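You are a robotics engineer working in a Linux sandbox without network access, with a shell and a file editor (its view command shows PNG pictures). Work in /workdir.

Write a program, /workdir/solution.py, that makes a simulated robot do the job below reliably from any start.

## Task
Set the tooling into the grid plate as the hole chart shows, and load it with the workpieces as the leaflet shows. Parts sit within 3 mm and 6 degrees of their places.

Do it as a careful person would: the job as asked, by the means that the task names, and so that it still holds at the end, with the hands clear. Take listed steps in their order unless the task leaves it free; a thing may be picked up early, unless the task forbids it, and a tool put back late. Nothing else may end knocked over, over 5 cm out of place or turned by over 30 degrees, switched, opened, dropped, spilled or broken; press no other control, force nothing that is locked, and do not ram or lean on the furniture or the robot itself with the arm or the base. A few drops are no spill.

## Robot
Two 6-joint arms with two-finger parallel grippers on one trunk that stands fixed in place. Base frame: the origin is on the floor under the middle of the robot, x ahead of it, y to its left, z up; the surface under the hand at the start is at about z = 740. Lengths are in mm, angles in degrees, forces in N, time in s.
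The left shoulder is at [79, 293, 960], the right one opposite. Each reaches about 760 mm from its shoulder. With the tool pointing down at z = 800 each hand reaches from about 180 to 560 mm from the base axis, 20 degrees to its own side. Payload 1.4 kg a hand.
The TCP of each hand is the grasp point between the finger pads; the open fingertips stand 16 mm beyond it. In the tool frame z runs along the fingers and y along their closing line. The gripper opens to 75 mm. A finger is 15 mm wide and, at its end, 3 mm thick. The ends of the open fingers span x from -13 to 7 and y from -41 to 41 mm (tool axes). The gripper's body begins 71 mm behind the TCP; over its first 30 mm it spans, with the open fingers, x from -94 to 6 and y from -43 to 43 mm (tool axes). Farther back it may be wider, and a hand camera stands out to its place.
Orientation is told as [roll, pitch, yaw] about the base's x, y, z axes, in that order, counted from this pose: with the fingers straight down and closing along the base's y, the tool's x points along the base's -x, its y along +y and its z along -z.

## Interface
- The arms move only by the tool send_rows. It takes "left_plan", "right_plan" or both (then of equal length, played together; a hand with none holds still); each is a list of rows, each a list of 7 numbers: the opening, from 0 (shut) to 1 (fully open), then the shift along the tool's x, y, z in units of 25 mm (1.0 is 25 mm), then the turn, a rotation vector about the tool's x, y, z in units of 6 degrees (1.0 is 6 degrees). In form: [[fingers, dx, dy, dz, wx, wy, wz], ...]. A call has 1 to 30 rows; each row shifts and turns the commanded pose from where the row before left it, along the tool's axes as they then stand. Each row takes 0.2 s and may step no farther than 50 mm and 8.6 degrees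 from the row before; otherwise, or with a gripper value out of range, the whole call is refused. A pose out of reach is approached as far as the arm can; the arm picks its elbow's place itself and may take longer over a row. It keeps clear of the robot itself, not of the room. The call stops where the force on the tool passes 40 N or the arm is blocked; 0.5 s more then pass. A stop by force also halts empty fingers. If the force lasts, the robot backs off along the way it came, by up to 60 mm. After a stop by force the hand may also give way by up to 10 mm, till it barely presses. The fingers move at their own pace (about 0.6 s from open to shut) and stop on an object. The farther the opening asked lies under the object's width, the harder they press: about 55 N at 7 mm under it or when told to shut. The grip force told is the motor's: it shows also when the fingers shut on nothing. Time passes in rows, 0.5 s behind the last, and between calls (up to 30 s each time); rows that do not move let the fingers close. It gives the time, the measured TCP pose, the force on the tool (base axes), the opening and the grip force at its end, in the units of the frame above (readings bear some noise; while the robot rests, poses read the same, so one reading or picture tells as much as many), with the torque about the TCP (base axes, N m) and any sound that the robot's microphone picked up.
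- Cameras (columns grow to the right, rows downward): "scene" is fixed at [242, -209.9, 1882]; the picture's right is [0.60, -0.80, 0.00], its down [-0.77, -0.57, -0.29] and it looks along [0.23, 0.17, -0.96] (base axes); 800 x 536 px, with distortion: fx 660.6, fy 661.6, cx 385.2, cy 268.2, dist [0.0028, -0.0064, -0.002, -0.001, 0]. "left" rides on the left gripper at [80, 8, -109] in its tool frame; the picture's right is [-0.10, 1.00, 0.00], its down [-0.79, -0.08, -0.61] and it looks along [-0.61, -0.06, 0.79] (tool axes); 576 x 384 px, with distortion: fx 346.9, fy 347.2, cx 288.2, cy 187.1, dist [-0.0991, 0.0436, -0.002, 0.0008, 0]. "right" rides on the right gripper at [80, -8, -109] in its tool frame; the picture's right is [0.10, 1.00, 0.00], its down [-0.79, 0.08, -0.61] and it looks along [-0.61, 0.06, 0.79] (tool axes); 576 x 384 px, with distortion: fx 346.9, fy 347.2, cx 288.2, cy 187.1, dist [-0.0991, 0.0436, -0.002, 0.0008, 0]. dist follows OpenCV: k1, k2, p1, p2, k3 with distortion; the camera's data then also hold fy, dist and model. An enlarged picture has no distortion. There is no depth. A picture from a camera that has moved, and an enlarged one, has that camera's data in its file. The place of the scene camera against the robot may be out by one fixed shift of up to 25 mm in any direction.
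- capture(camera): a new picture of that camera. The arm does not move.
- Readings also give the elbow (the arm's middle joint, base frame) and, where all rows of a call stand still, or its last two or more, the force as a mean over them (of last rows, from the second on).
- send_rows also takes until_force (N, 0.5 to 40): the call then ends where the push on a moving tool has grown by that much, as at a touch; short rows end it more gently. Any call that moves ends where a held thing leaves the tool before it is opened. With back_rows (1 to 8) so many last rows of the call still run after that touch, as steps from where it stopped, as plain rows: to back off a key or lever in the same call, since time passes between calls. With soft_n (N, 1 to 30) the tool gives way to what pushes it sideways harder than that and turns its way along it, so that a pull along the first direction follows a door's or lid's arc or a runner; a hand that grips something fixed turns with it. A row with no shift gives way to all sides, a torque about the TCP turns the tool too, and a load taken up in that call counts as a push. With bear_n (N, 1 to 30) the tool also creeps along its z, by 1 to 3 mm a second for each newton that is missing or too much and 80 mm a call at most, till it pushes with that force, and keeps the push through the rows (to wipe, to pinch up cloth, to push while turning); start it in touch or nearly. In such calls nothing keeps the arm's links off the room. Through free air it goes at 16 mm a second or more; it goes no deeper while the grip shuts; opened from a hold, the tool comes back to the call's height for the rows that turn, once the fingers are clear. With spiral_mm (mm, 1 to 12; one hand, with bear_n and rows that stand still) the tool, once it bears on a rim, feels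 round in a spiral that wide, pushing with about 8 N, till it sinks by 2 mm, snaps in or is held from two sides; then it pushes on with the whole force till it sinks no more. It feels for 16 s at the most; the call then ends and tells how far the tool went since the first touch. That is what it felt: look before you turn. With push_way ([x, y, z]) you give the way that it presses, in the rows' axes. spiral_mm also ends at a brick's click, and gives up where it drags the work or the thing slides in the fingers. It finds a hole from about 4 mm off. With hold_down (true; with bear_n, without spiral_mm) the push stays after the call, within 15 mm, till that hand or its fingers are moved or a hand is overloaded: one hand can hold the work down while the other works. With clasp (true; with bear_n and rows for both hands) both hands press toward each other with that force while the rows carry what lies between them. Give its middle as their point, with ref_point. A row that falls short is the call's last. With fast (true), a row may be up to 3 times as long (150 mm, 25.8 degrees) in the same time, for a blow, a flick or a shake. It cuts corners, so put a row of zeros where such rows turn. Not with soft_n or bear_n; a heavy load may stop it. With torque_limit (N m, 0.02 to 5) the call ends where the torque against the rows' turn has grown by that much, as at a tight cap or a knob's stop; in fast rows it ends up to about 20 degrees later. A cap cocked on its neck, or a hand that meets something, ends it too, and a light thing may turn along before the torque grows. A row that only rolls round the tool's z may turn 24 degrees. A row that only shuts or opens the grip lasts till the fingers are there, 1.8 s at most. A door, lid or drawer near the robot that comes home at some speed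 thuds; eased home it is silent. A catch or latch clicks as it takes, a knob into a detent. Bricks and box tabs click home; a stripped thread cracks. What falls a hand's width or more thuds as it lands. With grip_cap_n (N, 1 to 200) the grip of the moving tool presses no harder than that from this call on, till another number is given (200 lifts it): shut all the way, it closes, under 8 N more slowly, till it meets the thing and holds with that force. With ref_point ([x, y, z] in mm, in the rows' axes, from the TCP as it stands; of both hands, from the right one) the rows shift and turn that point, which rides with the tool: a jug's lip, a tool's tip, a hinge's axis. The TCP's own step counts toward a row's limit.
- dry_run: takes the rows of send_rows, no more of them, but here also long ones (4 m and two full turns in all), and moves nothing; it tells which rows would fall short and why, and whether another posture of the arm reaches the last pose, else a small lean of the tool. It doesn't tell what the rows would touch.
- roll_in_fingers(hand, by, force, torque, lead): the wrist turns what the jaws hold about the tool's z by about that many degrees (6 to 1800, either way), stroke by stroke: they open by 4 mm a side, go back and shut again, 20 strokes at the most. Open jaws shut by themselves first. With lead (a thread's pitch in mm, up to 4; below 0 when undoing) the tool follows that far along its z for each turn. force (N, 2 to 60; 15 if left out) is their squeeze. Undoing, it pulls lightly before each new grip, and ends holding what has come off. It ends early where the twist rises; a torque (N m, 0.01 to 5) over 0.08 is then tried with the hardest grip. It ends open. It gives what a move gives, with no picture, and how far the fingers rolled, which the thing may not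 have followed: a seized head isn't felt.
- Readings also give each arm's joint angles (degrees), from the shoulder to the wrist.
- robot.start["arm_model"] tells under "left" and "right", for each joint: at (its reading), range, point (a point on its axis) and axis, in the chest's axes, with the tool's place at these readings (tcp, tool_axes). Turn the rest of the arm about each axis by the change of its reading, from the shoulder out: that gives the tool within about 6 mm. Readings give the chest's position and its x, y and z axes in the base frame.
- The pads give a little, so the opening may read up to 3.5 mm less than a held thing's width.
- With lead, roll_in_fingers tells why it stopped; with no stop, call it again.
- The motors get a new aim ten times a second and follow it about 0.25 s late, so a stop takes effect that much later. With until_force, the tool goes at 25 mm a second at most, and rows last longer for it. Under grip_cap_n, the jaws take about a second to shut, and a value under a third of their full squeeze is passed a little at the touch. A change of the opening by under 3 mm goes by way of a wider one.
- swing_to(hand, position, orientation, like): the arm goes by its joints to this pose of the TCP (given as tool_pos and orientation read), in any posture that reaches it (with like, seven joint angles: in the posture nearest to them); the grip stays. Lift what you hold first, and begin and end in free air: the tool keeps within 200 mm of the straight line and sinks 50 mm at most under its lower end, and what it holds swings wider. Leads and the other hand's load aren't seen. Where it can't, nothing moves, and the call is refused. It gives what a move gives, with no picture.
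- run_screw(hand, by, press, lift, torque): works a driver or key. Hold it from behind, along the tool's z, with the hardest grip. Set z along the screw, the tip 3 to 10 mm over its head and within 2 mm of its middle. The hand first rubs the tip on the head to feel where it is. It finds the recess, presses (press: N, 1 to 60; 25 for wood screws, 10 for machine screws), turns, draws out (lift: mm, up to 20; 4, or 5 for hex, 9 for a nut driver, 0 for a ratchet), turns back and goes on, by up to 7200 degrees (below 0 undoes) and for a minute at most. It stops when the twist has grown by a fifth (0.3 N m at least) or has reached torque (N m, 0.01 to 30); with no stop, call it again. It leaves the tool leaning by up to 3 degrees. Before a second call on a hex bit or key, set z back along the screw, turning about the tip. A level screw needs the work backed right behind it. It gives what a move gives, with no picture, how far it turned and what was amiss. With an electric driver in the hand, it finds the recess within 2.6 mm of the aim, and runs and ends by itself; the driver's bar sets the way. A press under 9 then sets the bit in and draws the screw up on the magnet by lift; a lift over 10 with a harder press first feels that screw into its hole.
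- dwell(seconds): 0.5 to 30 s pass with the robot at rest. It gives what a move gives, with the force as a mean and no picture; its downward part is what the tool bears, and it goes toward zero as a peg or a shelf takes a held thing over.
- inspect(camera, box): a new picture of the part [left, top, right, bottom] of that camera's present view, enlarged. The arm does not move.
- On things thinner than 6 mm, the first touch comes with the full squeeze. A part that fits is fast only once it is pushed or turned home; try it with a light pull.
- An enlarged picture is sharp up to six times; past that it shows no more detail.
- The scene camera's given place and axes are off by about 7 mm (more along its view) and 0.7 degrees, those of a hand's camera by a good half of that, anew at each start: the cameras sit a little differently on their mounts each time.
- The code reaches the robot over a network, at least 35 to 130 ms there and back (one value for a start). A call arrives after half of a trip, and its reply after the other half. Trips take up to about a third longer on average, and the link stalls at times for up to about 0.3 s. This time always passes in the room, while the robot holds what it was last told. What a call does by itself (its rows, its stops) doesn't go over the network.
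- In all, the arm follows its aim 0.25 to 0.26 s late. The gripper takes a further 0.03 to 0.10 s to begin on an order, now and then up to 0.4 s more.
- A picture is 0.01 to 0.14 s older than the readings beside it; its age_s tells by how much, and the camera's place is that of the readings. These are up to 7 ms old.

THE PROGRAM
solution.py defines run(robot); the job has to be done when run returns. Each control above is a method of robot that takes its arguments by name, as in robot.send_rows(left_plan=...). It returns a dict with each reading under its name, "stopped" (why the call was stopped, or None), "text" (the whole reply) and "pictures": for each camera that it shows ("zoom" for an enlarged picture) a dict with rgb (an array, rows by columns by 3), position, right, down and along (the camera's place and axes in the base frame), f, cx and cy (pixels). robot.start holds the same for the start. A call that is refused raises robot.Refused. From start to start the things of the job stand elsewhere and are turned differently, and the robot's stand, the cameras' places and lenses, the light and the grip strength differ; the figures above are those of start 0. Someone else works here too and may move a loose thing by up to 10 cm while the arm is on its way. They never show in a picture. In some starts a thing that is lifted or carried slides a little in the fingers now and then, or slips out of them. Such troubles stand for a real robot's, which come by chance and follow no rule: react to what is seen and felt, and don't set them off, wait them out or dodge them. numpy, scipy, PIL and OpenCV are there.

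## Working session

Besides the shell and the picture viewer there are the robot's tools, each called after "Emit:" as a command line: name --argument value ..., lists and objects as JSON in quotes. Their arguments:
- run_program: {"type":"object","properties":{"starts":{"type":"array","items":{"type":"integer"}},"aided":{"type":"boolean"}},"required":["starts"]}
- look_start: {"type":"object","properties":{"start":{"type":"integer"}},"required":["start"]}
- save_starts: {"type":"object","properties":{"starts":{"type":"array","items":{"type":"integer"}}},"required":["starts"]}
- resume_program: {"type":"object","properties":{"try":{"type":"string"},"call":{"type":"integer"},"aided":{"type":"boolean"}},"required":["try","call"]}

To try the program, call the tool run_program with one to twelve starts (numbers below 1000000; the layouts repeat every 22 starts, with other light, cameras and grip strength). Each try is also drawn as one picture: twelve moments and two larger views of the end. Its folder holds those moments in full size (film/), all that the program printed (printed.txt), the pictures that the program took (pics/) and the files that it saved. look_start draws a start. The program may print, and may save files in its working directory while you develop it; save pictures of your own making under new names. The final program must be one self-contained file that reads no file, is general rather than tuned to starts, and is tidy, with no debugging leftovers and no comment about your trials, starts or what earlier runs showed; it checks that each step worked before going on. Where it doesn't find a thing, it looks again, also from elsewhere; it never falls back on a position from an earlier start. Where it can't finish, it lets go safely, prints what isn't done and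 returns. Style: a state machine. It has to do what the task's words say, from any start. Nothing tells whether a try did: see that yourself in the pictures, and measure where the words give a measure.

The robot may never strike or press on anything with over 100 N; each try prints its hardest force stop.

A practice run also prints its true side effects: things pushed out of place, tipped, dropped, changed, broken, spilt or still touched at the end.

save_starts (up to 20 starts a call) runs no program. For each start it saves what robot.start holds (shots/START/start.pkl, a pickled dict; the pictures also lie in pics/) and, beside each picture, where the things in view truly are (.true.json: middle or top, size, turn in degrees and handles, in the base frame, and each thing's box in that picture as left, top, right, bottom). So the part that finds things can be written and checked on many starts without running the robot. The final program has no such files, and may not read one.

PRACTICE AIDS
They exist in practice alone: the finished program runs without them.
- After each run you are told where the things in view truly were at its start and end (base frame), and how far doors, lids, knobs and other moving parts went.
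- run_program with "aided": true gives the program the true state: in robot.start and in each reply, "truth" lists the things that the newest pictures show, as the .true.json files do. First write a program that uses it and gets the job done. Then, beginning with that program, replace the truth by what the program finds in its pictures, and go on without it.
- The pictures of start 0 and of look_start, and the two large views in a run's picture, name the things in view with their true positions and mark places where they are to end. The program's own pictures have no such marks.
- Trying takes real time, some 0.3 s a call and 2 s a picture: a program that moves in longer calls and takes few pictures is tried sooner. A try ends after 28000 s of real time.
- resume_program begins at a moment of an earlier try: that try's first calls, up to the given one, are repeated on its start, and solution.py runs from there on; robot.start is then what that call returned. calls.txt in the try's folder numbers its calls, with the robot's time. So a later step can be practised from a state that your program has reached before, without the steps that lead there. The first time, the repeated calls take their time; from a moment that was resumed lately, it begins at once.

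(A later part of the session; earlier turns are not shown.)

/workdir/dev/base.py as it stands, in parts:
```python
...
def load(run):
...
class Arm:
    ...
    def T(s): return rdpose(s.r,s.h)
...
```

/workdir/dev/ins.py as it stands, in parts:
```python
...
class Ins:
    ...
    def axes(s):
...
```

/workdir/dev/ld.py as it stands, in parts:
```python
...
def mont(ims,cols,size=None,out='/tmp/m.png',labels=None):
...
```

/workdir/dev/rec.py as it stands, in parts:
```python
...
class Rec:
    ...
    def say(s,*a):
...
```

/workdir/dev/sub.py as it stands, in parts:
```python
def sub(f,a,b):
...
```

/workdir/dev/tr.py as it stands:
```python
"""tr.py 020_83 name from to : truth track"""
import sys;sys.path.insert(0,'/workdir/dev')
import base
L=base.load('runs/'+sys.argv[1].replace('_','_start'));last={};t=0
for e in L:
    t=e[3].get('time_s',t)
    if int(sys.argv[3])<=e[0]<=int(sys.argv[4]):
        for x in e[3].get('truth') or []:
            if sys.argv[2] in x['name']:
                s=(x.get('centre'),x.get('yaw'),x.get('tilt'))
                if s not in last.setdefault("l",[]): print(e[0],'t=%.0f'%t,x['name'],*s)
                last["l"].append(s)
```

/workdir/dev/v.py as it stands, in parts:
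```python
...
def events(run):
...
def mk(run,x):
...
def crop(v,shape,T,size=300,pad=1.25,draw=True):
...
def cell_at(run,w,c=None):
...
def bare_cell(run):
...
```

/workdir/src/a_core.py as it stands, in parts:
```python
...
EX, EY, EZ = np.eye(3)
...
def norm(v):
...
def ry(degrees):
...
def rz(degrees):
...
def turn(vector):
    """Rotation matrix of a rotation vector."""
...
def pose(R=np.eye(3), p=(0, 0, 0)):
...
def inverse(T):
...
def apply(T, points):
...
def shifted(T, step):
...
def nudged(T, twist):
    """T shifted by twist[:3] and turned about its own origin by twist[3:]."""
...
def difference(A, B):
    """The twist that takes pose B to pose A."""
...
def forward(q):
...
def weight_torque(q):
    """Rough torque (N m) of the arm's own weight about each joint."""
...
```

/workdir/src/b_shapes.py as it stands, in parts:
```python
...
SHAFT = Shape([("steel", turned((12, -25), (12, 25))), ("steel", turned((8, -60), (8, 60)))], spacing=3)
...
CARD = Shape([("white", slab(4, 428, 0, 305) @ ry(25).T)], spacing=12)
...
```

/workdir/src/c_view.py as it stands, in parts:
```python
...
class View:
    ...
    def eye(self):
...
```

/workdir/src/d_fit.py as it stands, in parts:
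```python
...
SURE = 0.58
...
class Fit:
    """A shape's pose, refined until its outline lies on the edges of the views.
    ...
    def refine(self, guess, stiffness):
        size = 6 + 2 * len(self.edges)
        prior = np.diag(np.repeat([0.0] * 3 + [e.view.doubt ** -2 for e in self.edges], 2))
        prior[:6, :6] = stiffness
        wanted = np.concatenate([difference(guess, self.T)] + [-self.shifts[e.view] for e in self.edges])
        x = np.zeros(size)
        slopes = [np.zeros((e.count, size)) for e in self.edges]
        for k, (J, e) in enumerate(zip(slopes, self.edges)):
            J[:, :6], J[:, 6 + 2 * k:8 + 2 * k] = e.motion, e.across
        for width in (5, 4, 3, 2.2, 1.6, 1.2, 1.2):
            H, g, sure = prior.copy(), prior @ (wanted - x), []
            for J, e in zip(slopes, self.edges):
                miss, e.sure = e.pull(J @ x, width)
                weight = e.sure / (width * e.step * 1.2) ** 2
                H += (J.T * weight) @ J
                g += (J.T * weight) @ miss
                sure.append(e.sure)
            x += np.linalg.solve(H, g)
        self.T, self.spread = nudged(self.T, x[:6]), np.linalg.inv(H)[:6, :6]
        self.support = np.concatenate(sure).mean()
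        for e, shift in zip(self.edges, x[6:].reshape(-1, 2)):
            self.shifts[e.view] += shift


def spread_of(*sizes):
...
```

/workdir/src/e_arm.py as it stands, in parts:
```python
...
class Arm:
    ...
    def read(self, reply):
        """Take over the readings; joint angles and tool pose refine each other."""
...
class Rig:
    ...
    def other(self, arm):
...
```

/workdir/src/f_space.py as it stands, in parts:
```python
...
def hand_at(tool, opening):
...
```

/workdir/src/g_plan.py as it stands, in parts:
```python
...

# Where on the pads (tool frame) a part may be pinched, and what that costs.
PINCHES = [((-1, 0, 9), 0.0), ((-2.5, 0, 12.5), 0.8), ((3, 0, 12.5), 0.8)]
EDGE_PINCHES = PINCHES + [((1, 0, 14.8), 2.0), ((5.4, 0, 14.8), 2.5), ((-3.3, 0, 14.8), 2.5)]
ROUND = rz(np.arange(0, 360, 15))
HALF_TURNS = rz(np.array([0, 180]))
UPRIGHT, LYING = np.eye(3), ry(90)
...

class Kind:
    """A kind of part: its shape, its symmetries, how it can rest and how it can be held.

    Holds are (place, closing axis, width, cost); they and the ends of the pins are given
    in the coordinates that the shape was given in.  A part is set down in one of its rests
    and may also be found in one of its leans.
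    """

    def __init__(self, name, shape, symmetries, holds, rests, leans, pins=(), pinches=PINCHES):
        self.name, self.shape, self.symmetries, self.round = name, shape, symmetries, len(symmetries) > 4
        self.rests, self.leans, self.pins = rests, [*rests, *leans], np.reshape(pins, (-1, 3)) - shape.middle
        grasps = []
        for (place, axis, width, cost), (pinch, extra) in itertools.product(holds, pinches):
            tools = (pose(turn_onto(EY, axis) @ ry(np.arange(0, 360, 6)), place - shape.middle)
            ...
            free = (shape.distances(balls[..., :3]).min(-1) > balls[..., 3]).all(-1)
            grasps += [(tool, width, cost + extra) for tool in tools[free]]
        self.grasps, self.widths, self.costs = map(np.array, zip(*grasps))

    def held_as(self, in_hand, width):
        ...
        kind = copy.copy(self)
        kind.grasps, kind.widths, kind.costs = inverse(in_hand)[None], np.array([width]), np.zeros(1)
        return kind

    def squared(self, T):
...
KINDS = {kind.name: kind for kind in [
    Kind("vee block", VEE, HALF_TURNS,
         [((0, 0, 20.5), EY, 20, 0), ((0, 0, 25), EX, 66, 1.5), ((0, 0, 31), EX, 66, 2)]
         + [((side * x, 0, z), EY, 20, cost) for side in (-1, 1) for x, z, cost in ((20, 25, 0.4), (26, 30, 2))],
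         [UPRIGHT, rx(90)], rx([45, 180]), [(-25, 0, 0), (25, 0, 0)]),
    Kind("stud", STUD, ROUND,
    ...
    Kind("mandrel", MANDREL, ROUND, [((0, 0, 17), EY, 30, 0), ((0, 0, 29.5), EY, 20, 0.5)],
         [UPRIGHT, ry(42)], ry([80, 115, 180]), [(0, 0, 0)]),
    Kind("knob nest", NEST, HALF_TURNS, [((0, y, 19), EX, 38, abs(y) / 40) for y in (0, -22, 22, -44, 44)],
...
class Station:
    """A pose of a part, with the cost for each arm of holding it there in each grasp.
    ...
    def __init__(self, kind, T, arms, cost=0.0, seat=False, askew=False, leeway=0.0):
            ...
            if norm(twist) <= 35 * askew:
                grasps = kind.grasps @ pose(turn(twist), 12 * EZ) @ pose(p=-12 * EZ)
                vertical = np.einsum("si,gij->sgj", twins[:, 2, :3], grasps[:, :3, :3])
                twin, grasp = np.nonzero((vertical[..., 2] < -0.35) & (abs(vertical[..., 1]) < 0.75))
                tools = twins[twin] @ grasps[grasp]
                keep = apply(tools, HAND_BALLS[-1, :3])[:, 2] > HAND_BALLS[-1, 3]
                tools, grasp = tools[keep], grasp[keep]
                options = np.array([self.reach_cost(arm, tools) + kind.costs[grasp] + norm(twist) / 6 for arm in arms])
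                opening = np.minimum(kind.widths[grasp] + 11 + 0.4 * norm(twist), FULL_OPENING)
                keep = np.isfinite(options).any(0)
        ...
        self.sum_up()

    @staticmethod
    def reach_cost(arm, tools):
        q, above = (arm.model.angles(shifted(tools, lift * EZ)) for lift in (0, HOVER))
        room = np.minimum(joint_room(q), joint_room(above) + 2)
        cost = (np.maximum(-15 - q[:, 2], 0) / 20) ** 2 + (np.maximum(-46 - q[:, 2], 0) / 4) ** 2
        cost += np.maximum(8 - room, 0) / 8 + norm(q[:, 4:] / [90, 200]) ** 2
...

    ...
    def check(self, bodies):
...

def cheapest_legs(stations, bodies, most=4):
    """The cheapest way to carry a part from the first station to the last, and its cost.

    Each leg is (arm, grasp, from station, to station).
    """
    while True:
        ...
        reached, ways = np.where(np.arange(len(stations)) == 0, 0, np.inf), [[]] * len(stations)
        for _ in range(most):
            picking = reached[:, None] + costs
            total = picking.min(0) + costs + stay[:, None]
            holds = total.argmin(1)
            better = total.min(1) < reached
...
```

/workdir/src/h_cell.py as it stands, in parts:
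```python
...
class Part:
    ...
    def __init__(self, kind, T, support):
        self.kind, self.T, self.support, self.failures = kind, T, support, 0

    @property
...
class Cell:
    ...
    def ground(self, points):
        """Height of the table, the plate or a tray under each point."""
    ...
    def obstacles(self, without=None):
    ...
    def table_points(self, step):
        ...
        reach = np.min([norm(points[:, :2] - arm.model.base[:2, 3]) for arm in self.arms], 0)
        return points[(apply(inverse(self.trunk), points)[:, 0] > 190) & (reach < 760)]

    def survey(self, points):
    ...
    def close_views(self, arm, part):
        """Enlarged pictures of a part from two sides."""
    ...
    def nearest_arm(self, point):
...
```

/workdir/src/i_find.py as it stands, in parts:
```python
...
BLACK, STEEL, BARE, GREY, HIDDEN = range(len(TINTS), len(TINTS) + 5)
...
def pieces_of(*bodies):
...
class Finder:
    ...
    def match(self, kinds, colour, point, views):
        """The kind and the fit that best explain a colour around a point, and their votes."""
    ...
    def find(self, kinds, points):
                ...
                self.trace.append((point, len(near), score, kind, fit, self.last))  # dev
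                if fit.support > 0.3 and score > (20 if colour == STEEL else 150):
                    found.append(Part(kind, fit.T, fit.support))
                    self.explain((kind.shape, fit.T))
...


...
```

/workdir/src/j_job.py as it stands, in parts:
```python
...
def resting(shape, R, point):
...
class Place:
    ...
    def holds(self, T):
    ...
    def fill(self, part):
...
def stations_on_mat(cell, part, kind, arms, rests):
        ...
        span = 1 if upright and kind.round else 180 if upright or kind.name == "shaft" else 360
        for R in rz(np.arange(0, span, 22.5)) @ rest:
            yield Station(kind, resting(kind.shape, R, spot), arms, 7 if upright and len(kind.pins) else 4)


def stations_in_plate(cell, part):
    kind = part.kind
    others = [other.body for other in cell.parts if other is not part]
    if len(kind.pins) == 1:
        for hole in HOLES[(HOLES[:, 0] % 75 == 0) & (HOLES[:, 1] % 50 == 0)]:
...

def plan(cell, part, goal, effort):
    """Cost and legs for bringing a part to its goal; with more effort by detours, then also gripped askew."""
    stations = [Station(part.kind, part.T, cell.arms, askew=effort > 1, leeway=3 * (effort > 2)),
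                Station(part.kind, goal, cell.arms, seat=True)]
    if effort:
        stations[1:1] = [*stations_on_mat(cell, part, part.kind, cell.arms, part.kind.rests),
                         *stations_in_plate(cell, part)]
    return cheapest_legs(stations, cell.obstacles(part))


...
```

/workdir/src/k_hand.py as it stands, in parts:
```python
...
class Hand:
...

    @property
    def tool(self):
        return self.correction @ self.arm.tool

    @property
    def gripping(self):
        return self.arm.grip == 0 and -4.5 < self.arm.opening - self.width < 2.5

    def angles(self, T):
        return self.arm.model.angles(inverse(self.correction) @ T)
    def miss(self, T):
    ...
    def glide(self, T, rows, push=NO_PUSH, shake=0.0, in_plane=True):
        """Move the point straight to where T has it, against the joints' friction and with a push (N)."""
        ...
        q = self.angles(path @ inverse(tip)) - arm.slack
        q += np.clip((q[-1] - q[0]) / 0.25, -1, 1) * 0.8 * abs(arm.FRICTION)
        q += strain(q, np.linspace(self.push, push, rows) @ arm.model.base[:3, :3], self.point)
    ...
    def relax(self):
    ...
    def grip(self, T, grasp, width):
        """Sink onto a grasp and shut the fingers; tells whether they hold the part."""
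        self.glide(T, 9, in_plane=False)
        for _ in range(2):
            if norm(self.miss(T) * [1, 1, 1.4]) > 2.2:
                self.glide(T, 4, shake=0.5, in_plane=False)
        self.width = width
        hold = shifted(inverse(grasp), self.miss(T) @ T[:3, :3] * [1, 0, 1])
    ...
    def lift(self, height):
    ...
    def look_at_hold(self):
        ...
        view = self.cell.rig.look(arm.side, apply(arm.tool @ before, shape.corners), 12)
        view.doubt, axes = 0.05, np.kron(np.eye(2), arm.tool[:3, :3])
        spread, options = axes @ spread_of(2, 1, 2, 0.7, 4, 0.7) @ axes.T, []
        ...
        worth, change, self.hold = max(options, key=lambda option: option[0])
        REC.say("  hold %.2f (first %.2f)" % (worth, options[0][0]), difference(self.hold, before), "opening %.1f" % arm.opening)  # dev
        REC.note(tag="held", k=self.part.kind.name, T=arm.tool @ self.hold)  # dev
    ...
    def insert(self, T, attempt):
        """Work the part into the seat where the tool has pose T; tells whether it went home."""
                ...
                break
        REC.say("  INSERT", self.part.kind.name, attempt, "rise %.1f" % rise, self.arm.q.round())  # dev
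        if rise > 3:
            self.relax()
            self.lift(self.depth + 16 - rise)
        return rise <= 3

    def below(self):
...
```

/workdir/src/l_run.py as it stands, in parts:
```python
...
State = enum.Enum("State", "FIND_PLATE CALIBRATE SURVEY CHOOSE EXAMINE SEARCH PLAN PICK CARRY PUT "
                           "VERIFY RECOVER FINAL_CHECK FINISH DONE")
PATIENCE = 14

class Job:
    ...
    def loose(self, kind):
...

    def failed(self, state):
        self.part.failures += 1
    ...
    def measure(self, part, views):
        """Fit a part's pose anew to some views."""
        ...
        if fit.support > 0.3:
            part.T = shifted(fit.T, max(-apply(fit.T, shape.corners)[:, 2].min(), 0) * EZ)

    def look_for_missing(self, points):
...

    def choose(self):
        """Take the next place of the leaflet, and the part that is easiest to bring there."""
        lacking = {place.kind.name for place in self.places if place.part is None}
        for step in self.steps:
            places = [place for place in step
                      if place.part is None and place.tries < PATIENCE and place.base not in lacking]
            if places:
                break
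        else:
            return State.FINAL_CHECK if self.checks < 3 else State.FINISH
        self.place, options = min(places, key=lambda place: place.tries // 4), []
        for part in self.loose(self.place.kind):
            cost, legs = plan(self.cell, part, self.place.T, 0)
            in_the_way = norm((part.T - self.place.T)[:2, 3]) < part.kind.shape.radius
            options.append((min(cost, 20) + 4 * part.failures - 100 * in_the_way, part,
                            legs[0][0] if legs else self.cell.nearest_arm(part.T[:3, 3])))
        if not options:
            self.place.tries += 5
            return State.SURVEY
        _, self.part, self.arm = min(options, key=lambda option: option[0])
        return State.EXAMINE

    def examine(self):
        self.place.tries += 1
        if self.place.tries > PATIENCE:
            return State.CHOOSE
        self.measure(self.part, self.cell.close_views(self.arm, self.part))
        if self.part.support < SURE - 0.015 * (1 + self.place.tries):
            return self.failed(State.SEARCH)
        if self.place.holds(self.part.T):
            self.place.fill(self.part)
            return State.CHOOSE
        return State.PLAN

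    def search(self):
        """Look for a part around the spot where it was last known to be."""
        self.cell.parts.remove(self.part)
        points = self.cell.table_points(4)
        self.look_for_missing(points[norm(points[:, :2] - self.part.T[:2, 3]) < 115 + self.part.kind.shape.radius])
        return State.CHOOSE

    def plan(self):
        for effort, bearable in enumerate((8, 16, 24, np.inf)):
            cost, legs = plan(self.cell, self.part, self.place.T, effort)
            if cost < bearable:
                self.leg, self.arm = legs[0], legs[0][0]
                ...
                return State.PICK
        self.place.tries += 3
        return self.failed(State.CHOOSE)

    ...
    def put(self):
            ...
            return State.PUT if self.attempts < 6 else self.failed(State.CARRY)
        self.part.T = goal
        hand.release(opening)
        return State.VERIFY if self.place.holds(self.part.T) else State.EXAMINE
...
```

View /tmp/m.png

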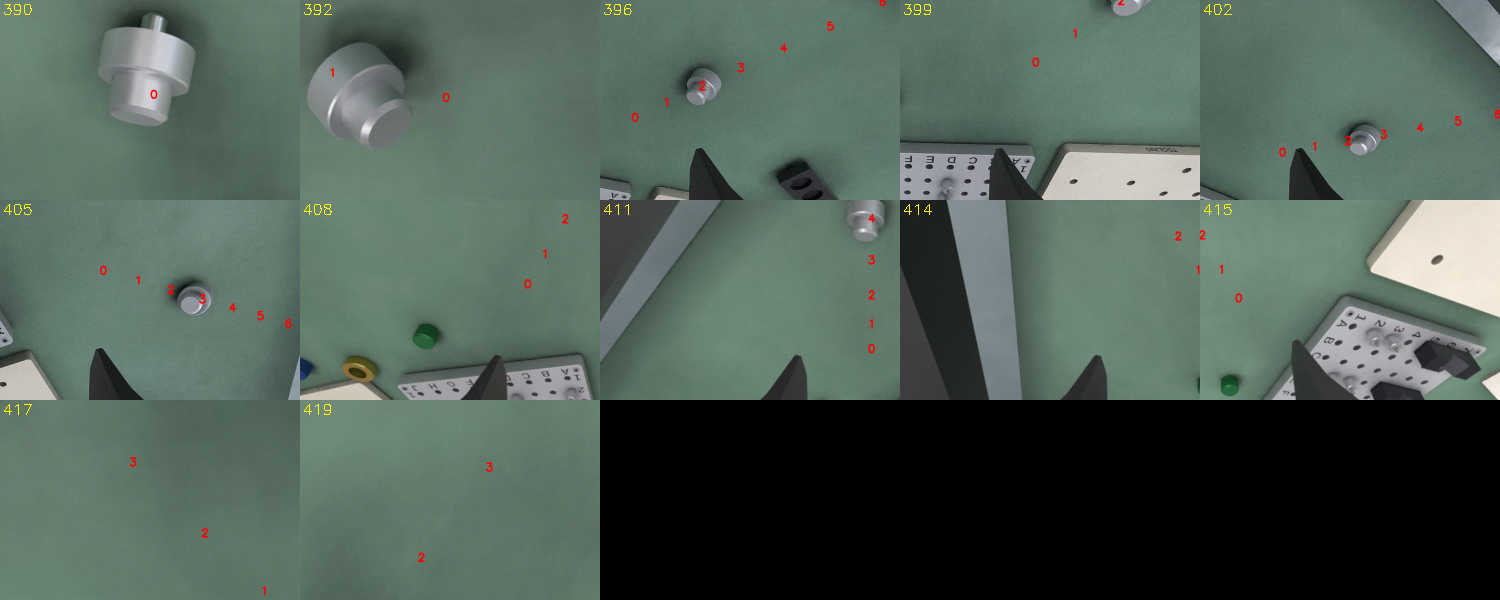

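```bash
cd /workdir; cat > /tmp/t.py <<'E'
import sys;sys.path.insert(0,'/workdir/dev')
import base
for r in ('020_start66','020_start72','020_start77'):
    L=base.load('runs/'+r);T=[e[3]['truth'] for e in L if e[3].get('truth')]
    for t in (T[0],T[-1]): print(r,[(x['name'][:6],x.get('tilt')) for x in t if x['name'].endswith('knob') or 'knurl' in x['name']])
E
python /tmp/t.py; ls runs/020_start66; cat > /tmp/t.py <<'E'
import re,glob,collections,numpy as np
D=collections.defaultdict(list)
for f in sorted(glob.glob('runs/019*/log.txt')+glob.glob('runs/020*/log.txt')):
    for l in open(f):
        if re.match('[A-Z_]+ call',l): name=' '.join(l.split()[6:-2]);call=l.split()[2]
        if l.startswith('  hold'): D[name].append((float(l.split()[1]),f[14:-8]+':'+call))
for k,v in D.items():
    s=np.array([x[0] for x in v]);print(k,len(s),np.percentile(s,[10,50,90]).round(2),sorted(v)[:4])
E
python /tmp/t.py
```

```text
020_start66 [('green ', 0), ('blue k', 90), ('orange', 0)]
020_start66 [('green ', 0), ('blue k', 0), ('orange', 0)]
020_start72 [('green ', 90), ('blue k', 90), ('orange', 0)]
020_start72 [('green ', 0), ('blue k', 0), ('orange', 0)]
020_start77 [('green ', 90), ('blue k', 0), ('orange', 0)]
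020_start77 [('green ', 0), ('blue k', 0), ('orange', 0)]
calls.txt
film
film.png
log.pkl
log.txt
pics
printed.txt
solution.py
vee block 69 [0.74 0.78 0.82] [(0.71, '69:262'), (0.71, '72:210'), (0.72, '66:198'), (0.72, '69:165')]
stud 109 [0.64 0.69 0.75] [(0.58, '1:293'), (0.58, '83:256'), (0.59, '83:241'), (0.59, '83:314')]
mandrel 66 [0.7  0.75 0.78] [(0.65, '69:457'), (0.65, '72:467'), (0.67, '83:433'), (0.68, '83:436')]
knob nest 37 [0.52 0.79 0.83] [(0.45, '75:497'), (0.48, '75:500'), (0.5, '75:511'), (0.51, '75:660')]
shaft 30 [0.64 0.73 0.78] [(0.47, '73:469'), (0.5, '73:472'), (0.61, '72:523'), (0.64, '10:518')]
nameplate 22 [0.73 0.78 0.82] [(0.72, '1:509'), (0.72, '77:557'), (0.73, '66:616'), (0.75, '73:524')]
black ring 26 [0.78 0.8  0.82] [(0.76, '10:575'), (0.76, '73:551'), (0.77, '77:589'), (0.78, '10:578')]
brass ring 26 [0.78 0.8  0.82] [(0.76, '1:567'), (0.78, '10:606'), (0.78, '1:570'), (0.78, '66:691')]
green knob 30 [0.66 0.72 0.76] [(0.61, '1:604'), (0.63, '10:635'), (0.63, '1:607'), (0.66, '10:632')]
blue knob 134 [0.62 0.67 0.71] [(0.6, '12:720'), (0.6, '1:2120'), (0.62, '10:663'), (0.62, '12:723')]
orange knob 90 [0.67 0.7  0.73] [(0.58, '10:691'), (0.62, '10:694'), (0.65, '75:883'), (0.66, '1:2361')]
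```

```bash
cd /workdir && cat > /tmp/t.py <<'E'
import sys;sys.path.insert(0,'/workdir/dev')
from v import *
rnd=np.random.default_rng(0)
def hold_fit(shape,tool,before,view):
    view.doubt,axes,options=0.05,np.kron(np.eye(2),tool[:3,:3]),[]
    for cocking in (0.7,5,5):
        spread=axes@spread_of(2,1,2,cocking,4,cocking)@axes.T
        for size in np.linspace(0,1,30):
            guess=nudged(before,rnd.normal(0,size,6)*[6,0,6,2*cocking,20,cocking])
            fit=Fit(shape,tool@guess,spread,[view],reaches=(4,2,1))
            hold=inverse(tool)@fit.T
            change=norm(apply(hold,shape.corners)-apply(before,shape.corners)).max()
            options.append((fit.support-0.006*min(change,15)-0.01*cocking,change,hold,fit.support,cocking))
        b=max(options,key=lambda o:o[0])
        if b[0]>SURE: break
    return b
ims=[]
for r,calls in (('020_start75',(498,581)),('020_start73',(470,473)),('020_start72',(524,)),('019_start1',(294,)),('020_start83',(242,257)),('019_start10',(692,))):
    run='runs/'+r
    for n,note,V,_ in events(run):
        if note['tag']=='held' and n in calls:
            v=mk(run,V[0]);tool=v.note['tool'];s=KINDS[note['k']].shape;h=inverse(tool)@note['T']
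            b=hold_fit(s,tool,h,v);print(r,n,note['k'],'%.2f %.2f ch %.1f'%(b[0],b[3],b[1]),b[4],difference(b[2],h))
            ims.append(crop(v,s,tool@b[2],300,1.1))
mont(ims,5)
E
python /tmp/t.py
```

```text
020_start75 498 knob nest 0.74 0.83 ch 6.7 5 [  0.83   1.63  -2.03 -12.76   0.11   1.23]
020_start75 581 knob nest 0.76 0.85 ch 7.0 5 [-0.02 -1.43  0.32 14.36  0.2  10.82]
020_start73 470 shaft 0.54 0.61 ch 2.8 5 [-1.16 -0.01  2.1   1.34 -0.75 -1.62]
020_start73 473 shaft 0.48 0.54 ch 1.3 5 [-0.3   0.06  0.71 -0.58 -0.73  0.56]
020_start72 524 shaft 0.57 0.59 ch 3.7 0.7 [-1.52 -0.14  2.01 -1.23 -1.02 -0.32]
019_start1 294 stud 0.59 0.60 ch 0.4 0.7 [-0.22 -0.03  0.28 -0.17 -0.04 -0.16]
020_start83 242 stud 0.60 0.61 ch 0.2 0.7 [-0.06 -0.01  0.09 -0.32  0.07 -0.43]
020_start83 257 stud 0.57 0.58 ch 0.2 0.7 [ 0.    0.   -0.12  0.19 -0.47 -0.07]
019_start10 692 orange knob 0.57 0.59 ch 1.5 0.7 [-0.76  0.14  1.08  0.77  0.1   0.47]
```

View /tmp/m.png

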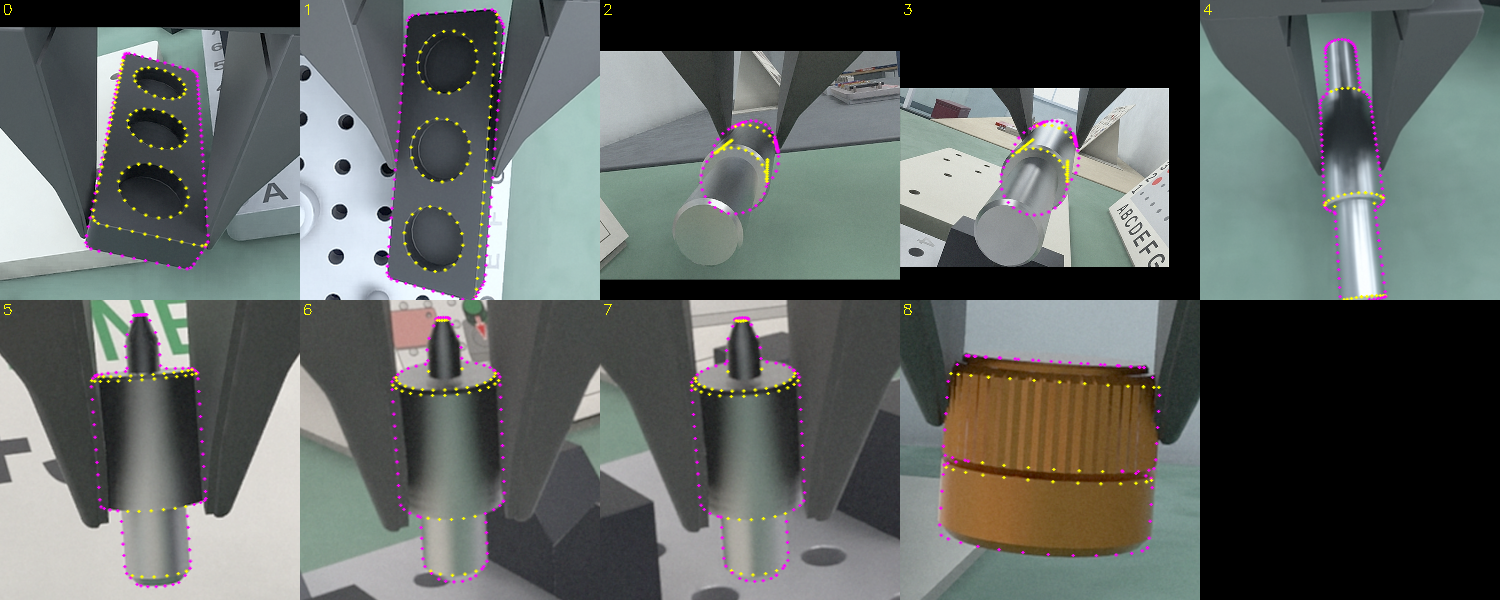

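```bash
cd /workdir && cat > /tmp/t.py <<'E'
import sys;sys.path.insert(0,'/workdir/dev')
from v import *
rnd=np.random.default_rng(0);ims=[]
run='runs/020_start73'
for n,note,V,_ in events(run):
    if note['tag']=='held' and n==470:
        v=mk(run,V[0]);tool=v.note['tool'];s=SHAFT;h=nudged(inverse(tool)@note['T'],-np.array([-0.56,1.12,-0.8,0.65,11.03,0.62]));v.doubt=.05;axes=np.kron(np.eye(2),tool[:3,:3])
        ims.append(crop(v,s,tool@h,400,1.1))
        for reaches in ((4,2,1),(8,4,2,1)):
          R=[]
          for k in range(100):
            g=nudged(h,rnd.normal(0,k/100,6)*[6,0,6,1.4,20,.7]);f=Fit(s,tool@g,axes@spread_of(2,1,2,.7,4,.7)@axes.T,[v],reaches=reaches);R.append((f.support,k,f))
          R.sort(key=lambda r:-r[0]);print([('%.2f'%r[0],r[1]) for r in R[:12]],difference(inverse(tool)@R[0][2].T,h));ims.append(crop(v,s,R[0][2].T,400,1.1))
mont(ims,3)
E
python /tmp/t.py
```

```text
[('0.59', 91), ('0.57', 90), ('0.56', 73), ('0.56', 40), ('0.55', 38), ('0.55', 62), ('0.48', 59), ('0.46', 37), ('0.46', 74), ('0.45', 48), ('0.45', 22), ('0.45', 46)] [ 4.79  1.87  4.3   0.07 17.82 -0.34]
[('0.66', 55), ('0.57', 51), ('0.57', 94), ('0.56', 88), ('0.56', 56), ('0.56', 52), ('0.56', 69), ('0.55', 50), ('0.55', 49), ('0.54', 83), ('0.51', 70), ('0.51', 84)] [ 4.08  2.4  -1.47  3.83  2.72  1.83]
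```

View /tmp/m.png

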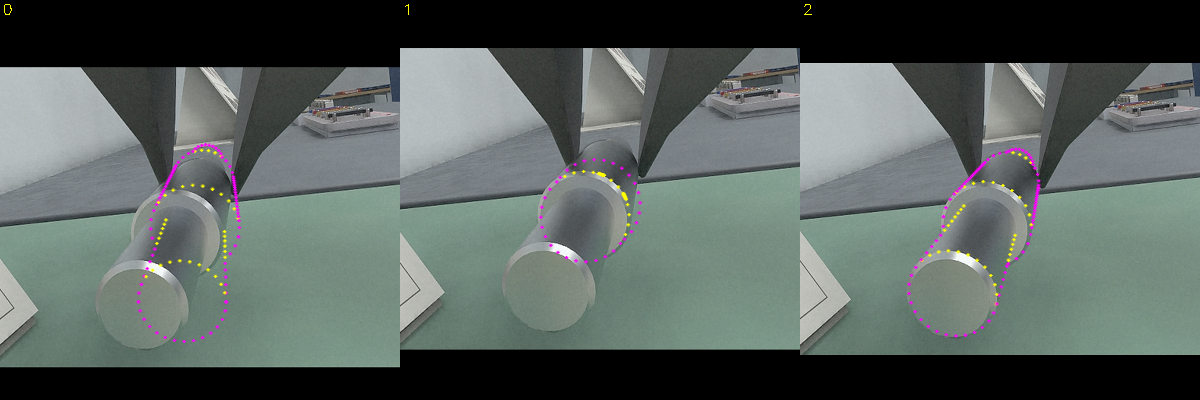

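```bash
cd /workdir && cat dev/fr.py; python dev/gl.py 019 020 | head -5
```

```text
import sys;sys.path.insert(0,'/workdir/dev')
from v import *
def calls(run):
    c=bare_cell(run);f=open(run+'/log.pkl','rb');st={}
    for l in open(run+'/log.txt'):
        w=l.split()
        if len(w)>2 and w[1]=='call': st[int(w[2])+1]=w[0]
    cur=None
    while 1:
        try:n,name,kw,r,_=pickle.load(f)
        except Exception:break
        if name=='note': continue
        if n>1200: break
        cur=st.get(n,cur)
        if name=='swing_to':
            a=c.rig.arms[kw['hand']];a.aim=pose(Rotation.from_euler('xyz',kw['orientation'],degrees=True).as_matrix()@DOWN,kw['position']-a.origin);a.read(r)
        if name=='send_rows':
            s='left' if 'left_plan' in kw else 'right';a=c.rig.arms[s];Q=[];q0=a.q
            for row in np.array(kw[s+'_plan']): a.aim=a.aim@pose(turn(row[4:]*6),row[1:4]*25);Q.append(backward(a.aim))
            a.read(r)
            if r['stopped']: a.aim=a.reading
            yield n,cur,a,np.array(Q),q0,a.q,row[0],r
if __name__=='__main__':
    D=[]
    for run in sum((glob.glob('runs/%s*'%a) for a in sys.argv[1:]),[]):
        for n,cur,a,Q,q0,q,g,r in calls(run): D.append((run,n,cur,a.side,Q,q0,q,g))
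    pickle.dump(D,open('/tmp/fr.pkl','wb'))
-90 -40 20 first [1.1 0.3 3.8] [2.1 2.1 4.7] last [ 0.4 -0.8  0.6] [1.6 0.9 3.3] 2.6
-40 -25 26 first [-1.1  0.2  0.4] [1.4 1.3 1.8] last [-0.3 -0.5  0.2] [1.1 0.8 1.4] 2.0
-25 0 116 first [-1.3 -0.1 -0.3] [1.3 0.6 1.3] last [-0.7 -0.2  0. ] [1.  0.6 1. ] 1.6
0 30 49 first [-1.9 -0.2 -0.8] [1.1 0.8 0.9] last [-0.6 -0.3 -0.1] [1.7 0.7 0.9] 2.1
30 90 42 first [-2.8  0.  -1.9] [1.2 0.6 0.9] last [-1.4 -0.2 -0.9] [1.7 0.4 1.3] 2.5
```

```bash
cd /workdir && ls -la /tmp/fr.pkl || python dev/fr.py 019 020; cat > /tmp/t.py <<'E'
import sys;sys.path.insert(0,'/workdir/dev')
from v import *
D=pickle.load(open('/tmp/fr.pkl','rb'))
G=[d for d in D if d[2]=='PICK' and len(d[4])==9 and d[7]>0 and forward(d[4][0])[2,3]-forward(d[4][-1])[2,3]>18]
lag=np.array([d[4][-1]-d[6] for d in G]);dq=np.array([d[4][-1]-d[4][0] for d in G]);q=np.array([d[6] for d in G]);tau=weight_torque(q);who=np.array([d[0][-2:]+d[3][0] for d in G])
print(len(G))
for j,sg in((1,1),(2,1),(2,-1),(3,-1)):
    m=(dq[:,j]*sg>.6)&(abs(lag[:,j])<1.5)&(q[:,2]>-45)
    A=np.column_stack([np.ones(m.sum()),tau[m,j]]);c=np.linalg.lstsq(A,lag[m,j],rcond=None)[0];r=lag[m,j]-A@c
    w=who[m];mu={k:r[w==k].mean() for k in set(w)};r2=r-np.array([mu[k] for k in w])
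    print(j+1,sg,m.sum(),c.round(3),'tau',np.percentile(tau[m,j],[5,95]),'sd %.3f within-arm %.3f'%(r.std(),r2.std()),np.percentile(r,[2,10,50,90,98]))
E
python /tmp/t.py
```

```text
-rw-r--r-- 1 agent agent 3587015 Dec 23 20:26 /tmp/fr.pkl
258
2 1 243 [0.27 0.05] tau [ 6.33 13.99] sd 0.193 within-arm 0.182 [-0.37 -0.27 -0.    0.23  0.43]
3 1 193 [0.28 0.05] tau [3.18 5.89] sd 0.281 within-arm 0.264 [-0.6  -0.35 -0.01  0.39  0.62]
3 -1 16 [-0.65  0.02] tau [3.25 6.18] sd 0.431 within-arm 0.173 [-0.86 -0.58  0.05  0.35  0.76]
4 -1 236 [-0.76 -0.05] tau [-0.22  1.21] sd 0.316 within-arm 0.279 [-0.52 -0.41 -0.02  0.39  0.62]
```

```bash
cd /workdir && cat > /tmp/t.py <<'E'
import sys;sys.path.insert(0,'/workdir/dev')
from v import *
D=collections.defaultdict(list)
for run in sorted(glob.glob('runs/020*')):
    c=bare_cell(run)
    for n,note,V,w in events(run):
        if note['tag']=='measured' and w['tints']:
            cell_at(run,w,c);s=KINDS[note['k']].shape;g=[(P[:,2]-c.ground(P)).min() for P in pieces_of((s,note['T']))];g=[x for x in g if x>-5]
            D[note['k'].split()[-1],int(round(float(c.ground(note['T'][:3,3]))))].append(min(g) if g else -9)
for k in sorted(D): print(k,len(D[k]),np.percentile(D[k],[0,20,50,80,100]).round(1))
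E
python /tmp/t.py
```

```text
('block', 0) 31 [-3.9 -1.9 -1.1 -0.   1.2]
('knob', 0) 31 [-2.2 -1.1 -0.3  0.5  1.3]
('knob', 12) 4 [0.1 0.2 0.3 0.9 1.4]
('mandrel', 0) 29 [-2.7 -0.2  0.1  0.7  2.7]
('nameplate', 12) 6 [6.3 6.9 7.1 7.5 8. ]
('nameplate', 22) 1 [15.4 15.4 15.4 15.4 15.4]
('nest', 0) 8 [-1.2 -0.9 -0.7  0.   0.6]
('nest', 17) 2 [-1.8 -1.5 -1.  -0.6 -0.3]
('nest', 22) 4 [-0.5 -0.4 -0.1  0.3  0.6]
('ring', 0) 15 [-3.1 -2.3 -1.8 -1.   0. ]
('ring', 12) 7 [-1.2 -1.2 -1.  -0.7  6.8]
('shaft', 0) 10 [-1.8 -1.3 -0.4  0.1  0.3]
('shaft', 12) 4 [-4.6 -2.4 -0.7 -0.   0.6]
('shaft', 22) 1 [12.5 12.5 12.5 12.5 12.5]
('stud', 0) 54 [-4.   0.1  0.6  1.4 10.4]
```

```bash
cd /workdir && cat > dev/sd.py <<'E'
import re,glob,sys,numpy as np
num=lambda s:[float(x) for x in re.findall(r'-?\d+\.?\d*',s)]
for f in sorted(sum((glob.glob('runs/%s*/log.txt'%a) for a in sys.argv[1:]),[])):
    prev=st=None;out=[]
    for l in open(f):
        if re.match('[A-Z_]+ call',l):
            prev,st=st,l.split()[0];call=int(l.split()[2])
            if call>1200: break
        if l.startswith('  target'): tg=num(l)[:3];seat='True' in l
        if l.startswith('  measure') and prev=='PUT':
            n=num(l);out.append('%s%s@%d z%d d%.0f t%d'%(l.split()[1][:3],'*'*seat,call,tg[2],np.linalg.norm(n[5:8]),n[8]))
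    print(f[5:8],f[14:-8],' | '.join(out[:8]))
E
python dev/sd.py 019 020
```

```text
019 1 stu@335 z6 d3 t90
019 10 
019 12 vee@176 z18 d1 t0 | stu@398 z6 d6 t88
019 5 
020 66 vee@258 z18 d3 t1
020 69 vee@175 z18 d2 t0 | vee@242 z18 d2 t0 | man@464 z15 d5 t40
020 72 vee@217 z18 d2 t0 | man@454 z15 d3 t40
020 73 vee@211 z10 d3 t90
020 74 vee@212 z18 d4 t1 | man@466 z15 d3 t40 | man@523 z15 d1 t40 | kno@592 z12 d2 t0 | sha@650 z12 d4 t91
020 75 stu@347 z7 d7 t90 | man@453 z15 d6 t40
020 77 vee@253 z18 d2 t0 | gre@705 z12 d8 t90
020 79 stu@303 z7 d4 t90
020 83 man@388 z15 d13 t40 | man@443 z15 d3 t40 | sha@758 z12 d3 t90
```

```bash
cd /workdir && cat > /tmp/ed.py <<'E'
import sys;sys.path.insert(0,'/workdir/dev')
from sub import sub
# ---- planner
sub('g_plan.py','''# Where on the pads (tool frame) a part may be pinched, and what that costs.
PINCHES = [((-1, 0, 9), 0.0), ((-2.5, 0, 12.5), 0.8), ((3, 0, 12.5), 0.8)]
EDGE_PINCHES = PINCHES + [((1, 0, 14.8), 2.0), ((5.4, 0, 14.8), 2.5), ((-3.3, 0, 14.8), 2.5)]
''','''# Where on the pads (tool frame) a part may be pinched.
PINCHES = [(-1, 0, 9), (-2.5, 0, 12.5), (3, 0, 12.5)]
DEEP_PINCHES = PINCHES + [(-3, 0, 4.5)]
EDGE_PINCHES = PINCHES + [(1, 0, 14.7), (5.6, 0, 14.8), (-3.3, 0, 14.8)]
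''')
sub('g_plan.py','''class Kind:
''','''def bite(points):
    """How far inside the outline of the pads some points of the tool frame lie."""
    x, z = points[..., 0], points[..., 2]
    return np.minimum.reduce([16 - z, 6.8 - x, 0.74 * (x + 5) + 0.67 * (16 - z)])


class Kind:
''')
sub('g_plan.py','pins=(), pinches=PINCHES):','pins=(), pinches=DEEP_PINCHES):')
sub('g_plan.py','(pinch, extra) in itertools','pinch in itertools')
sub('g_plan.py','''            grasps += [(tool, width, cost + extra) for tool in tools[free]]
        self.grasps, self.widths, self.costs = map(np.array, zip(*grasps))
''','''            grasps += [(tool, width, cost, pinch + np.outer([-width, width], EY) / 2) for tool in tools[free]]
        self.grasps, self.widths, self.costs, self.contacts = map(np.array, zip(*grasps))
''')
sub('g_plan.py','''                grasps = kind.grasps @ pose(turn(twist), 12 * EZ) @ pose(p=-12 * EZ)
                vertical = np.einsum("si,gij->sgj", twins[:, 2, :3], grasps[:, :3, :3])
                twin, grasp = np.nonzero((vertical[..., 2] < -0.35) & (abs(vertical[..., 1]) < 0.75))
''','''                skew = pose(turn(twist), 9 * EZ) @ pose(p=-9 * EZ)
                grasps, bites = kind.grasps @ skew, bite(apply(inverse(skew), kind.contacts)).min(-1)
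                vertical = np.einsum("si,gij->sgj", twins[:, 2, :3], grasps[:, :3, :3])
                twin, grasp = np.nonzero((vertical[..., 2] < -0.35) & (abs(vertical[..., 1]) < 0.75)
                                         & (bites > 4 * twist.any()))
''')
sub('g_plan.py','''                options = np.array([self.reach_cost(arm, tools) + kind.costs[grasp] + norm(twist) / 6 for arm in arms])
''','''                costs = kind.costs + np.maximum(7 - bites, 0) ** 2 / 13 + norm(twist) / 6
                options = np.array([self.reach_cost(arm, tools) + costs[grasp] for arm in arms])
''')
sub('g_plan.py','''np.array([width]), np.zeros(1)
''','''np.array([width]), np.zeros(1)
        kind.contacts = np.zeros((1, 2, 3))
''')
sub('g_plan.py','(np.maximum(-46 - q[:, 2], 0) / 4) ** 2','(np.maximum(-50 - q[:, 2], 0) / 6) ** 2\n        cost += self.seat * (np.maximum(-46 - q[:, 2], 0) / 5) ** 2')
sub('g_plan.py','''    @staticmethod
    def reach_cost(arm, tools):''','''    def reach_cost(self, arm, tools):''')
sub('g_plan.py','''def cheapest_legs(stations, bodies, most=4):
    """The cheapest way to carry a part from the first station to the last, and its cost.

    Each leg is (arm, grasp, from station, to station).
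''','''def cheapest_legs(stations, bodies, direct, most=4):
    """The cheapest way to carry a part from the first station to the last, and its cost.

    Each leg is (arm, grasp, from station, to station); a single leg needs direct.
''')
sub('g_plan.py','''        for _ in range(most):
            picking = reached[:, None] + costs
            total = picking.min(0) + costs + stay[:, None]
''','''        for leg in range(most):
            picking = reached[:, None] + costs
            total = picking.min(0) + costs + stay[:, None]
            reached[0] = total[[0] if direct or leg else [0, -1]] = np.inf
''')
sub('g_plan.py','''[UPRIGHT, ry(42)], ry([80, 115, 180])''','''[UPRIGHT, ry(40)], ry([80, 115, 180])''')
# ---- job
sub('j_job.py','''        for R in rz(np.arange(0, span, 22.5)) @ rest:
            yield Station(kind, resting(kind.shape, R, spot), arms, 7 if upright and len(kind.pins) else 4)


def stations_in_plate(cell, part):
    kind = part.kind
    others = [other.body for other in cell.parts if other is not part]
''','''        cost = 4 + 3 * (upright and len(kind.pins) > 0) + 6 * (kind.name == "mandrel")
        for R in rz(np.arange(0, span, 22.5)) @ rest:
            yield Station(kind, resting(kind.shape, R, spot), arms, cost)


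def stations_in_plate(cell, part, coming):
    kind = part.kind
    others = [other.body for other in cell.parts if other is not part] + coming
''')
sub('j_job.py','''def plan(cell, part, goal, effort):
    """Cost and legs for bringing a part to its goal; with more effort by detours, then also gripped askew."""
    stations = [Station(part.kind, part.T, cell.arms, askew=effort > 1, leeway=3 * (effort > 2)),
                Station(part.kind, goal, cell.arms, seat=True)]
    if effort:
        stations[1:1] = [*stations_on_mat(cell, part, part.kind, cell.arms, part.kind.rests),
                         *stations_in_plate(cell, part)]
    return cheapest_legs(stations, cell.obstacles(part))
''','''def sources(cell, part):
    """Stations for picking a part up: square to the jaws, also askew, and also brushing its surroundings."""
    for askew, leeway in ((False, 0), (True, 0), (True, 3)):
        station = Station(part.kind, part.T, cell.arms, askew=askew, leeway=leeway)
        station.check(cell.obstacles(part))
        yield station


def hemmed_in(cell, part, coming):
    """Whether the coming bodies would make a part much harder to pick up than it is now."""
    for source in sources(cell, part):
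        cost = source.costs.min()
        if np.isfinite(cost):
            source.check(coming)
            REC.say("  hem", part.kind.name, "%.1f %.1f" % (cost, source.costs.min())) if source.costs.min() > 6 else 0  # dev
            return source.costs.min() > max(cost + 2, 8)
    return False


def plans(cell, part, goal, coming):
    """Ever more elaborate ways (cost, legs) to a goal; if bodies are coming first, they include a stop."""
    seat, stops, bodies = Station(part.kind, goal, cell.arms, seat=True), [], cell.obstacles(part) + coming
    for effort, source in enumerate(sources(cell, part)):
        if effort == 0:
            yield cheapest_legs([source, seat], bodies, not coming)
        if np.isfinite(source.costs).any() and not stops:
            stops = [*stations_on_mat(cell, part, part.kind, cell.arms, part.kind.rests),
                     *stations_in_plate(cell, part, coming)]
        yield cheapest_legs([source, *stops, seat], bodies, not coming)
''')
sub('h_cell.py','''        self.kind, self.T, self.support, self.failures = kind, T, support, 0
''','''        self.kind, self.T, self.support = kind, T, support
        self.failures, self.urgent = 0, None
''')
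sub('h_cell.py','''        return points[(apply(inverse(self.trunk), points)[:, 0] > 190) & (reach < 760)]
''','''        return points[(apply(inverse(self.trunk), points)[:, 0] > 180) & (reach < 760)]

    def behind_card(self, point):
        cards = [self.fixtures[name][1] for name in ("chart", "leaflet")]
        ahead, aside, _ = (apply(inverse(np.array(cards)), point) + CARD.middle).T
        return ((ahead > -2) & (abs(aside) < CARD.half[1])).any()
''')
sub('i_find.py','''                if fit.support > 0.3 and score > (20 if colour == STEEL else 150):
''','''                likely = fit.support > 0.3 and score > (20 if colour == STEEL else 150)
                if likely and not self.cell.behind_card(fit.T[:3, 3]):
''')
sub('d_fit.py','''        self.support = np.concatenate(sure).mean()
''','''        self.support = np.concatenate(sure).sum() / max(sum(map(len, sure)), 40)
''')
# ---- run
sub('l_run.py','''    def failed(self, state):''','''    def open_steps(self):
        """The steps that are left, each with the places that can still be filled."""
        steps, lacking = [], set()
        for step in self.steps:
            empty = [place for place in step if place.part is None]
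            steps.append([place for place in empty if place.tries < PATIENCE and place.base not in lacking])
            lacking |= {place.kind.name for place in empty if place not in steps[-1]}
        return [step for step in steps if step]

    def coming_before(self, place):
        """The bodies that have to be set in before a place has its turn."""
        earlier = itertools.takewhile(lambda step: place not in step, self.open_steps())
        return [(other.kind.shape, other.T) for step in earlier for other in step]

    def failed(self, state):''')
a=open('/workdir/src/l_run.py').read()
i,j=a.index('    def choose(self):'),a.index('    def search(self):')
a=a[:i]+'''    def choose(self):
        """Take the next place of the leaflet and a part for it; first fetch parts that would get hemmed in."""
        steps = self.open_steps()
        if not steps:
            return State.FINAL_CHECK if self.checks < 3 else State.FINISH
        for step in steps:
            for place, part in ((place, part) for place in step for part in self.loose(place.kind)):
                if part.urgent is None:
                    coming = self.coming_before(place) + [(other.kind.shape, other.T) for other in step]
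                    part.urgent = hemmed_in(self.cell, part, coming)
                if part.urgent and step is not steps[0] and place.tries < 5:
                    self.place, self.part, self.arm = place, part, self.cell.nearest_arm(part.T[:3, 3])
                    return State.EXAMINE
        self.place, options = min(steps[0], key=lambda place: place.tries // 6), []
        for part in self.loose(self.place.kind):
            cost, legs = next(plans(self.cell, part, self.place.T, []))
            in_the_way = norm((part.T - self.place.T)[:2, 3]) < part.kind.shape.radius
            options.append((min(cost, 20) + 4 * part.failures - 30 * part.urgent - 100 * in_the_way, part,
                            legs[0][0] if legs else self.cell.nearest_arm(part.T[:3, 3])))
        if not options:
            self.place.tries += 5
            return State.SURVEY
        _, self.part, self.arm = min(options, key=lambda option: option[0])
        return State.EXAMINE

    def examine(self):
        self.place.tries += 1
        if self.place.tries >= PATIENCE:
            return State.CHOOSE
        self.measure(self.part, self.cell.close_views(self.arm, self.part))
        if self.part.support < SURE - 0.03 - 0.012 * min(self.place.tries, 8):
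            return self.failed(State.SEARCH)
        if self.coming_before(self.place):
            return State.PLAN if self.part.urgent else State.CHOOSE
        if self.place.holds(self.part.T):
            self.place.fill(self.part)
            return State.CHOOSE
        return State.PLAN

'''+a[j:]
open('/workdir/src/l_run.py','w').write(a)
sub('l_run.py','''        for effort, bearable in enumerate((8, 16, 24, np.inf)):
            cost, legs = plan(self.cell, self.part, self.place.T, effort)
            if cost''','''        ways = plans(self.cell, self.part, self.place.T, self.coming_before(self.place))
        for bearable, (cost, legs) in zip((8, 20, 32, np.inf), ways):
            if cost''')
sub('l_run.py','PATIENCE = 14','PATIENCE = 20')
sub('l_run.py','        self.place.tries += 3\n','        self.place.tries += 5\n')
sub('l_run.py','''        self.part.T = goal
''','''        self.part.T, self.part.urgent = goal, None
''')
sub('l_run.py','''            part.T = shifted(fit.T, max(-apply(fit.T, shape.corners)[:, 2].min(), 0) * EZ)
''','''            bottom = apply(fit.T, shape.corners)[:, 2].min()
            part.T = shifted(fit.T, -bottom * (bottom < 3) * EZ)
''')
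# ---- hand
sub('e_arm.py','''    @property
    def tool(self):
        return self.model.tool(self.q + self.slack)
''','''    @property
    def tool(self):
        return self.model.tool(self.q + self.slack)

    @property
    def drag(self):
        """How far each joint trails its command while it turns."""
        return np.array([0.24, 0.27 + 0.048 * weight_torque(self.q)[1], 0.52, 0.78, 0.55, 0.5])
''')
sub('k_hand.py','* 0.8 * abs(arm.FRICTION)','* arm.drag')
sub('k_hand.py','''        self.glide(T, 9, in_plane=False)
        for _ in range(2):
            if norm(self.miss(T) * [1, 1, 1.4]) > 2.2:
                self.glide(T, 4, shake=0.5, in_plane=False)
''','''        balls = hand_at(T, self.arm.opening)
        low = (balls[:, 2] - balls[:, 3] - self.cell.ground(balls[:, :3]))[:20].min() < 3
        for rows in (9, 4, 4, 4):
            self.glide(shifted(T, -(2.5 if low else 0.3) * EZ), rows, in_plane=False)
            if norm(self.miss(T)) < 2.8 and self.miss(T)[2] > -1.5:
                break
''')
sub('k_hand.py','"""Sink onto a grasp and shut the fingers; tells whether they hold the part."""','"""Sink onto a grasp, a low one till the fingertips touch, and shut; tells whether the part is held."""')
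a=open('/workdir/src/k_hand.py').read()
i,j=a.index('        view.doubt, axes = 0.05'),a.index('        REC.say("  hold %.2f')
a=a[:i]+'''        view.doubt, axes, options = 0.05, np.kron(np.eye(2), arm.tool[:3, :3]), []
        for cocking in (0.7, 5, 5):
            spread = axes @ spread_of(2, 1, 2, cocking, 4, cocking) @ axes.T
            for size in np.linspace(0, 1, 30):
                guess = nudged(before, self.cell.random.normal(0, size, 6) * [6, 0, 6, 2 * cocking, 20, cocking])
                fit = Fit(shape, arm.tool @ guess, spread, [view], reaches=(3.5 + cocking, 3, 1.5, 1))
                hold = inverse(arm.tool) @ fit.T
                change = norm(apply(hold, shape.corners) - apply(before, shape.corners)).max()
                options.append((fit.support - 0.007 * min(change, 18) - 0.008 * cocking, change, hold))
            worth, change, self.hold = max(options, key=lambda option: option[0])
            if worth > SURE + 0.04:
                break
'''+a[j:]
open('/workdir/src/k_hand.py','w').write(a)
sub('k_hand.py','''        REC.say("  INSERT", self.part.kind.name, attempt, "rise %.1f" % rise, self.arm.q.round())  # dev
        if rise > 3:
            self.relax()
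            self.lift(self.depth + 16 - rise)
        return rise <= 3
''','''        home = rise < 3 and norm(self.miss(T)[:2]) < 6
        REC.say("  INSERT", self.part.kind.name, attempt, "rise %.1f" % rise, self.arm.q.round(), home)  # dev
        if not home:
            self.relax()
            self.lift(self.depth + 16 - rise)
        return home
''')
E
python /tmp/ed.py && python dev/ins2.py 'stud|mandrel|ring|nameplate|e knob|n knob' 020 | awk '{n=split($NF,a,"/"); if (a[1]*a[1]+a[2]*a[2]>12) print}' | head -20
```

```text
020 69 736 gree op 22.4 way 1 rise -3.1 [  7  53 -20 -33  -2 -92] -6/0/-4 -1/0/-8 -3/-2/-4 -2/-3/-3
020 72 717 gree op 22.6 way 1 rise -0.9 [ -48   55   -5  -57   40 -108] -5/-1/-5 1/-1/-5 -1/-4/-5 -1/-4/-1
020 72 786 blue op 22.6 way 1 rise -0.9 [ 19  64 -24 -43  43 -96] -4/-1/-4 3/-2/-6 -1/-4/-5 -0/-5/-1
020 74 746 gree op 22.4 way 1 rise -1.8 [  11   56  -24  -31    0 -105] -6/0/-6 -1/-0/-7 -4/-2/-5 -2/-3/-2
020 79 983 oran op 22.4 way 1 rise -2.5 [ 26  58 -29 -30   6 -98] -6/-1/-7 -1/-1/-7 -3/-2/-6 -3/-2/-2
```

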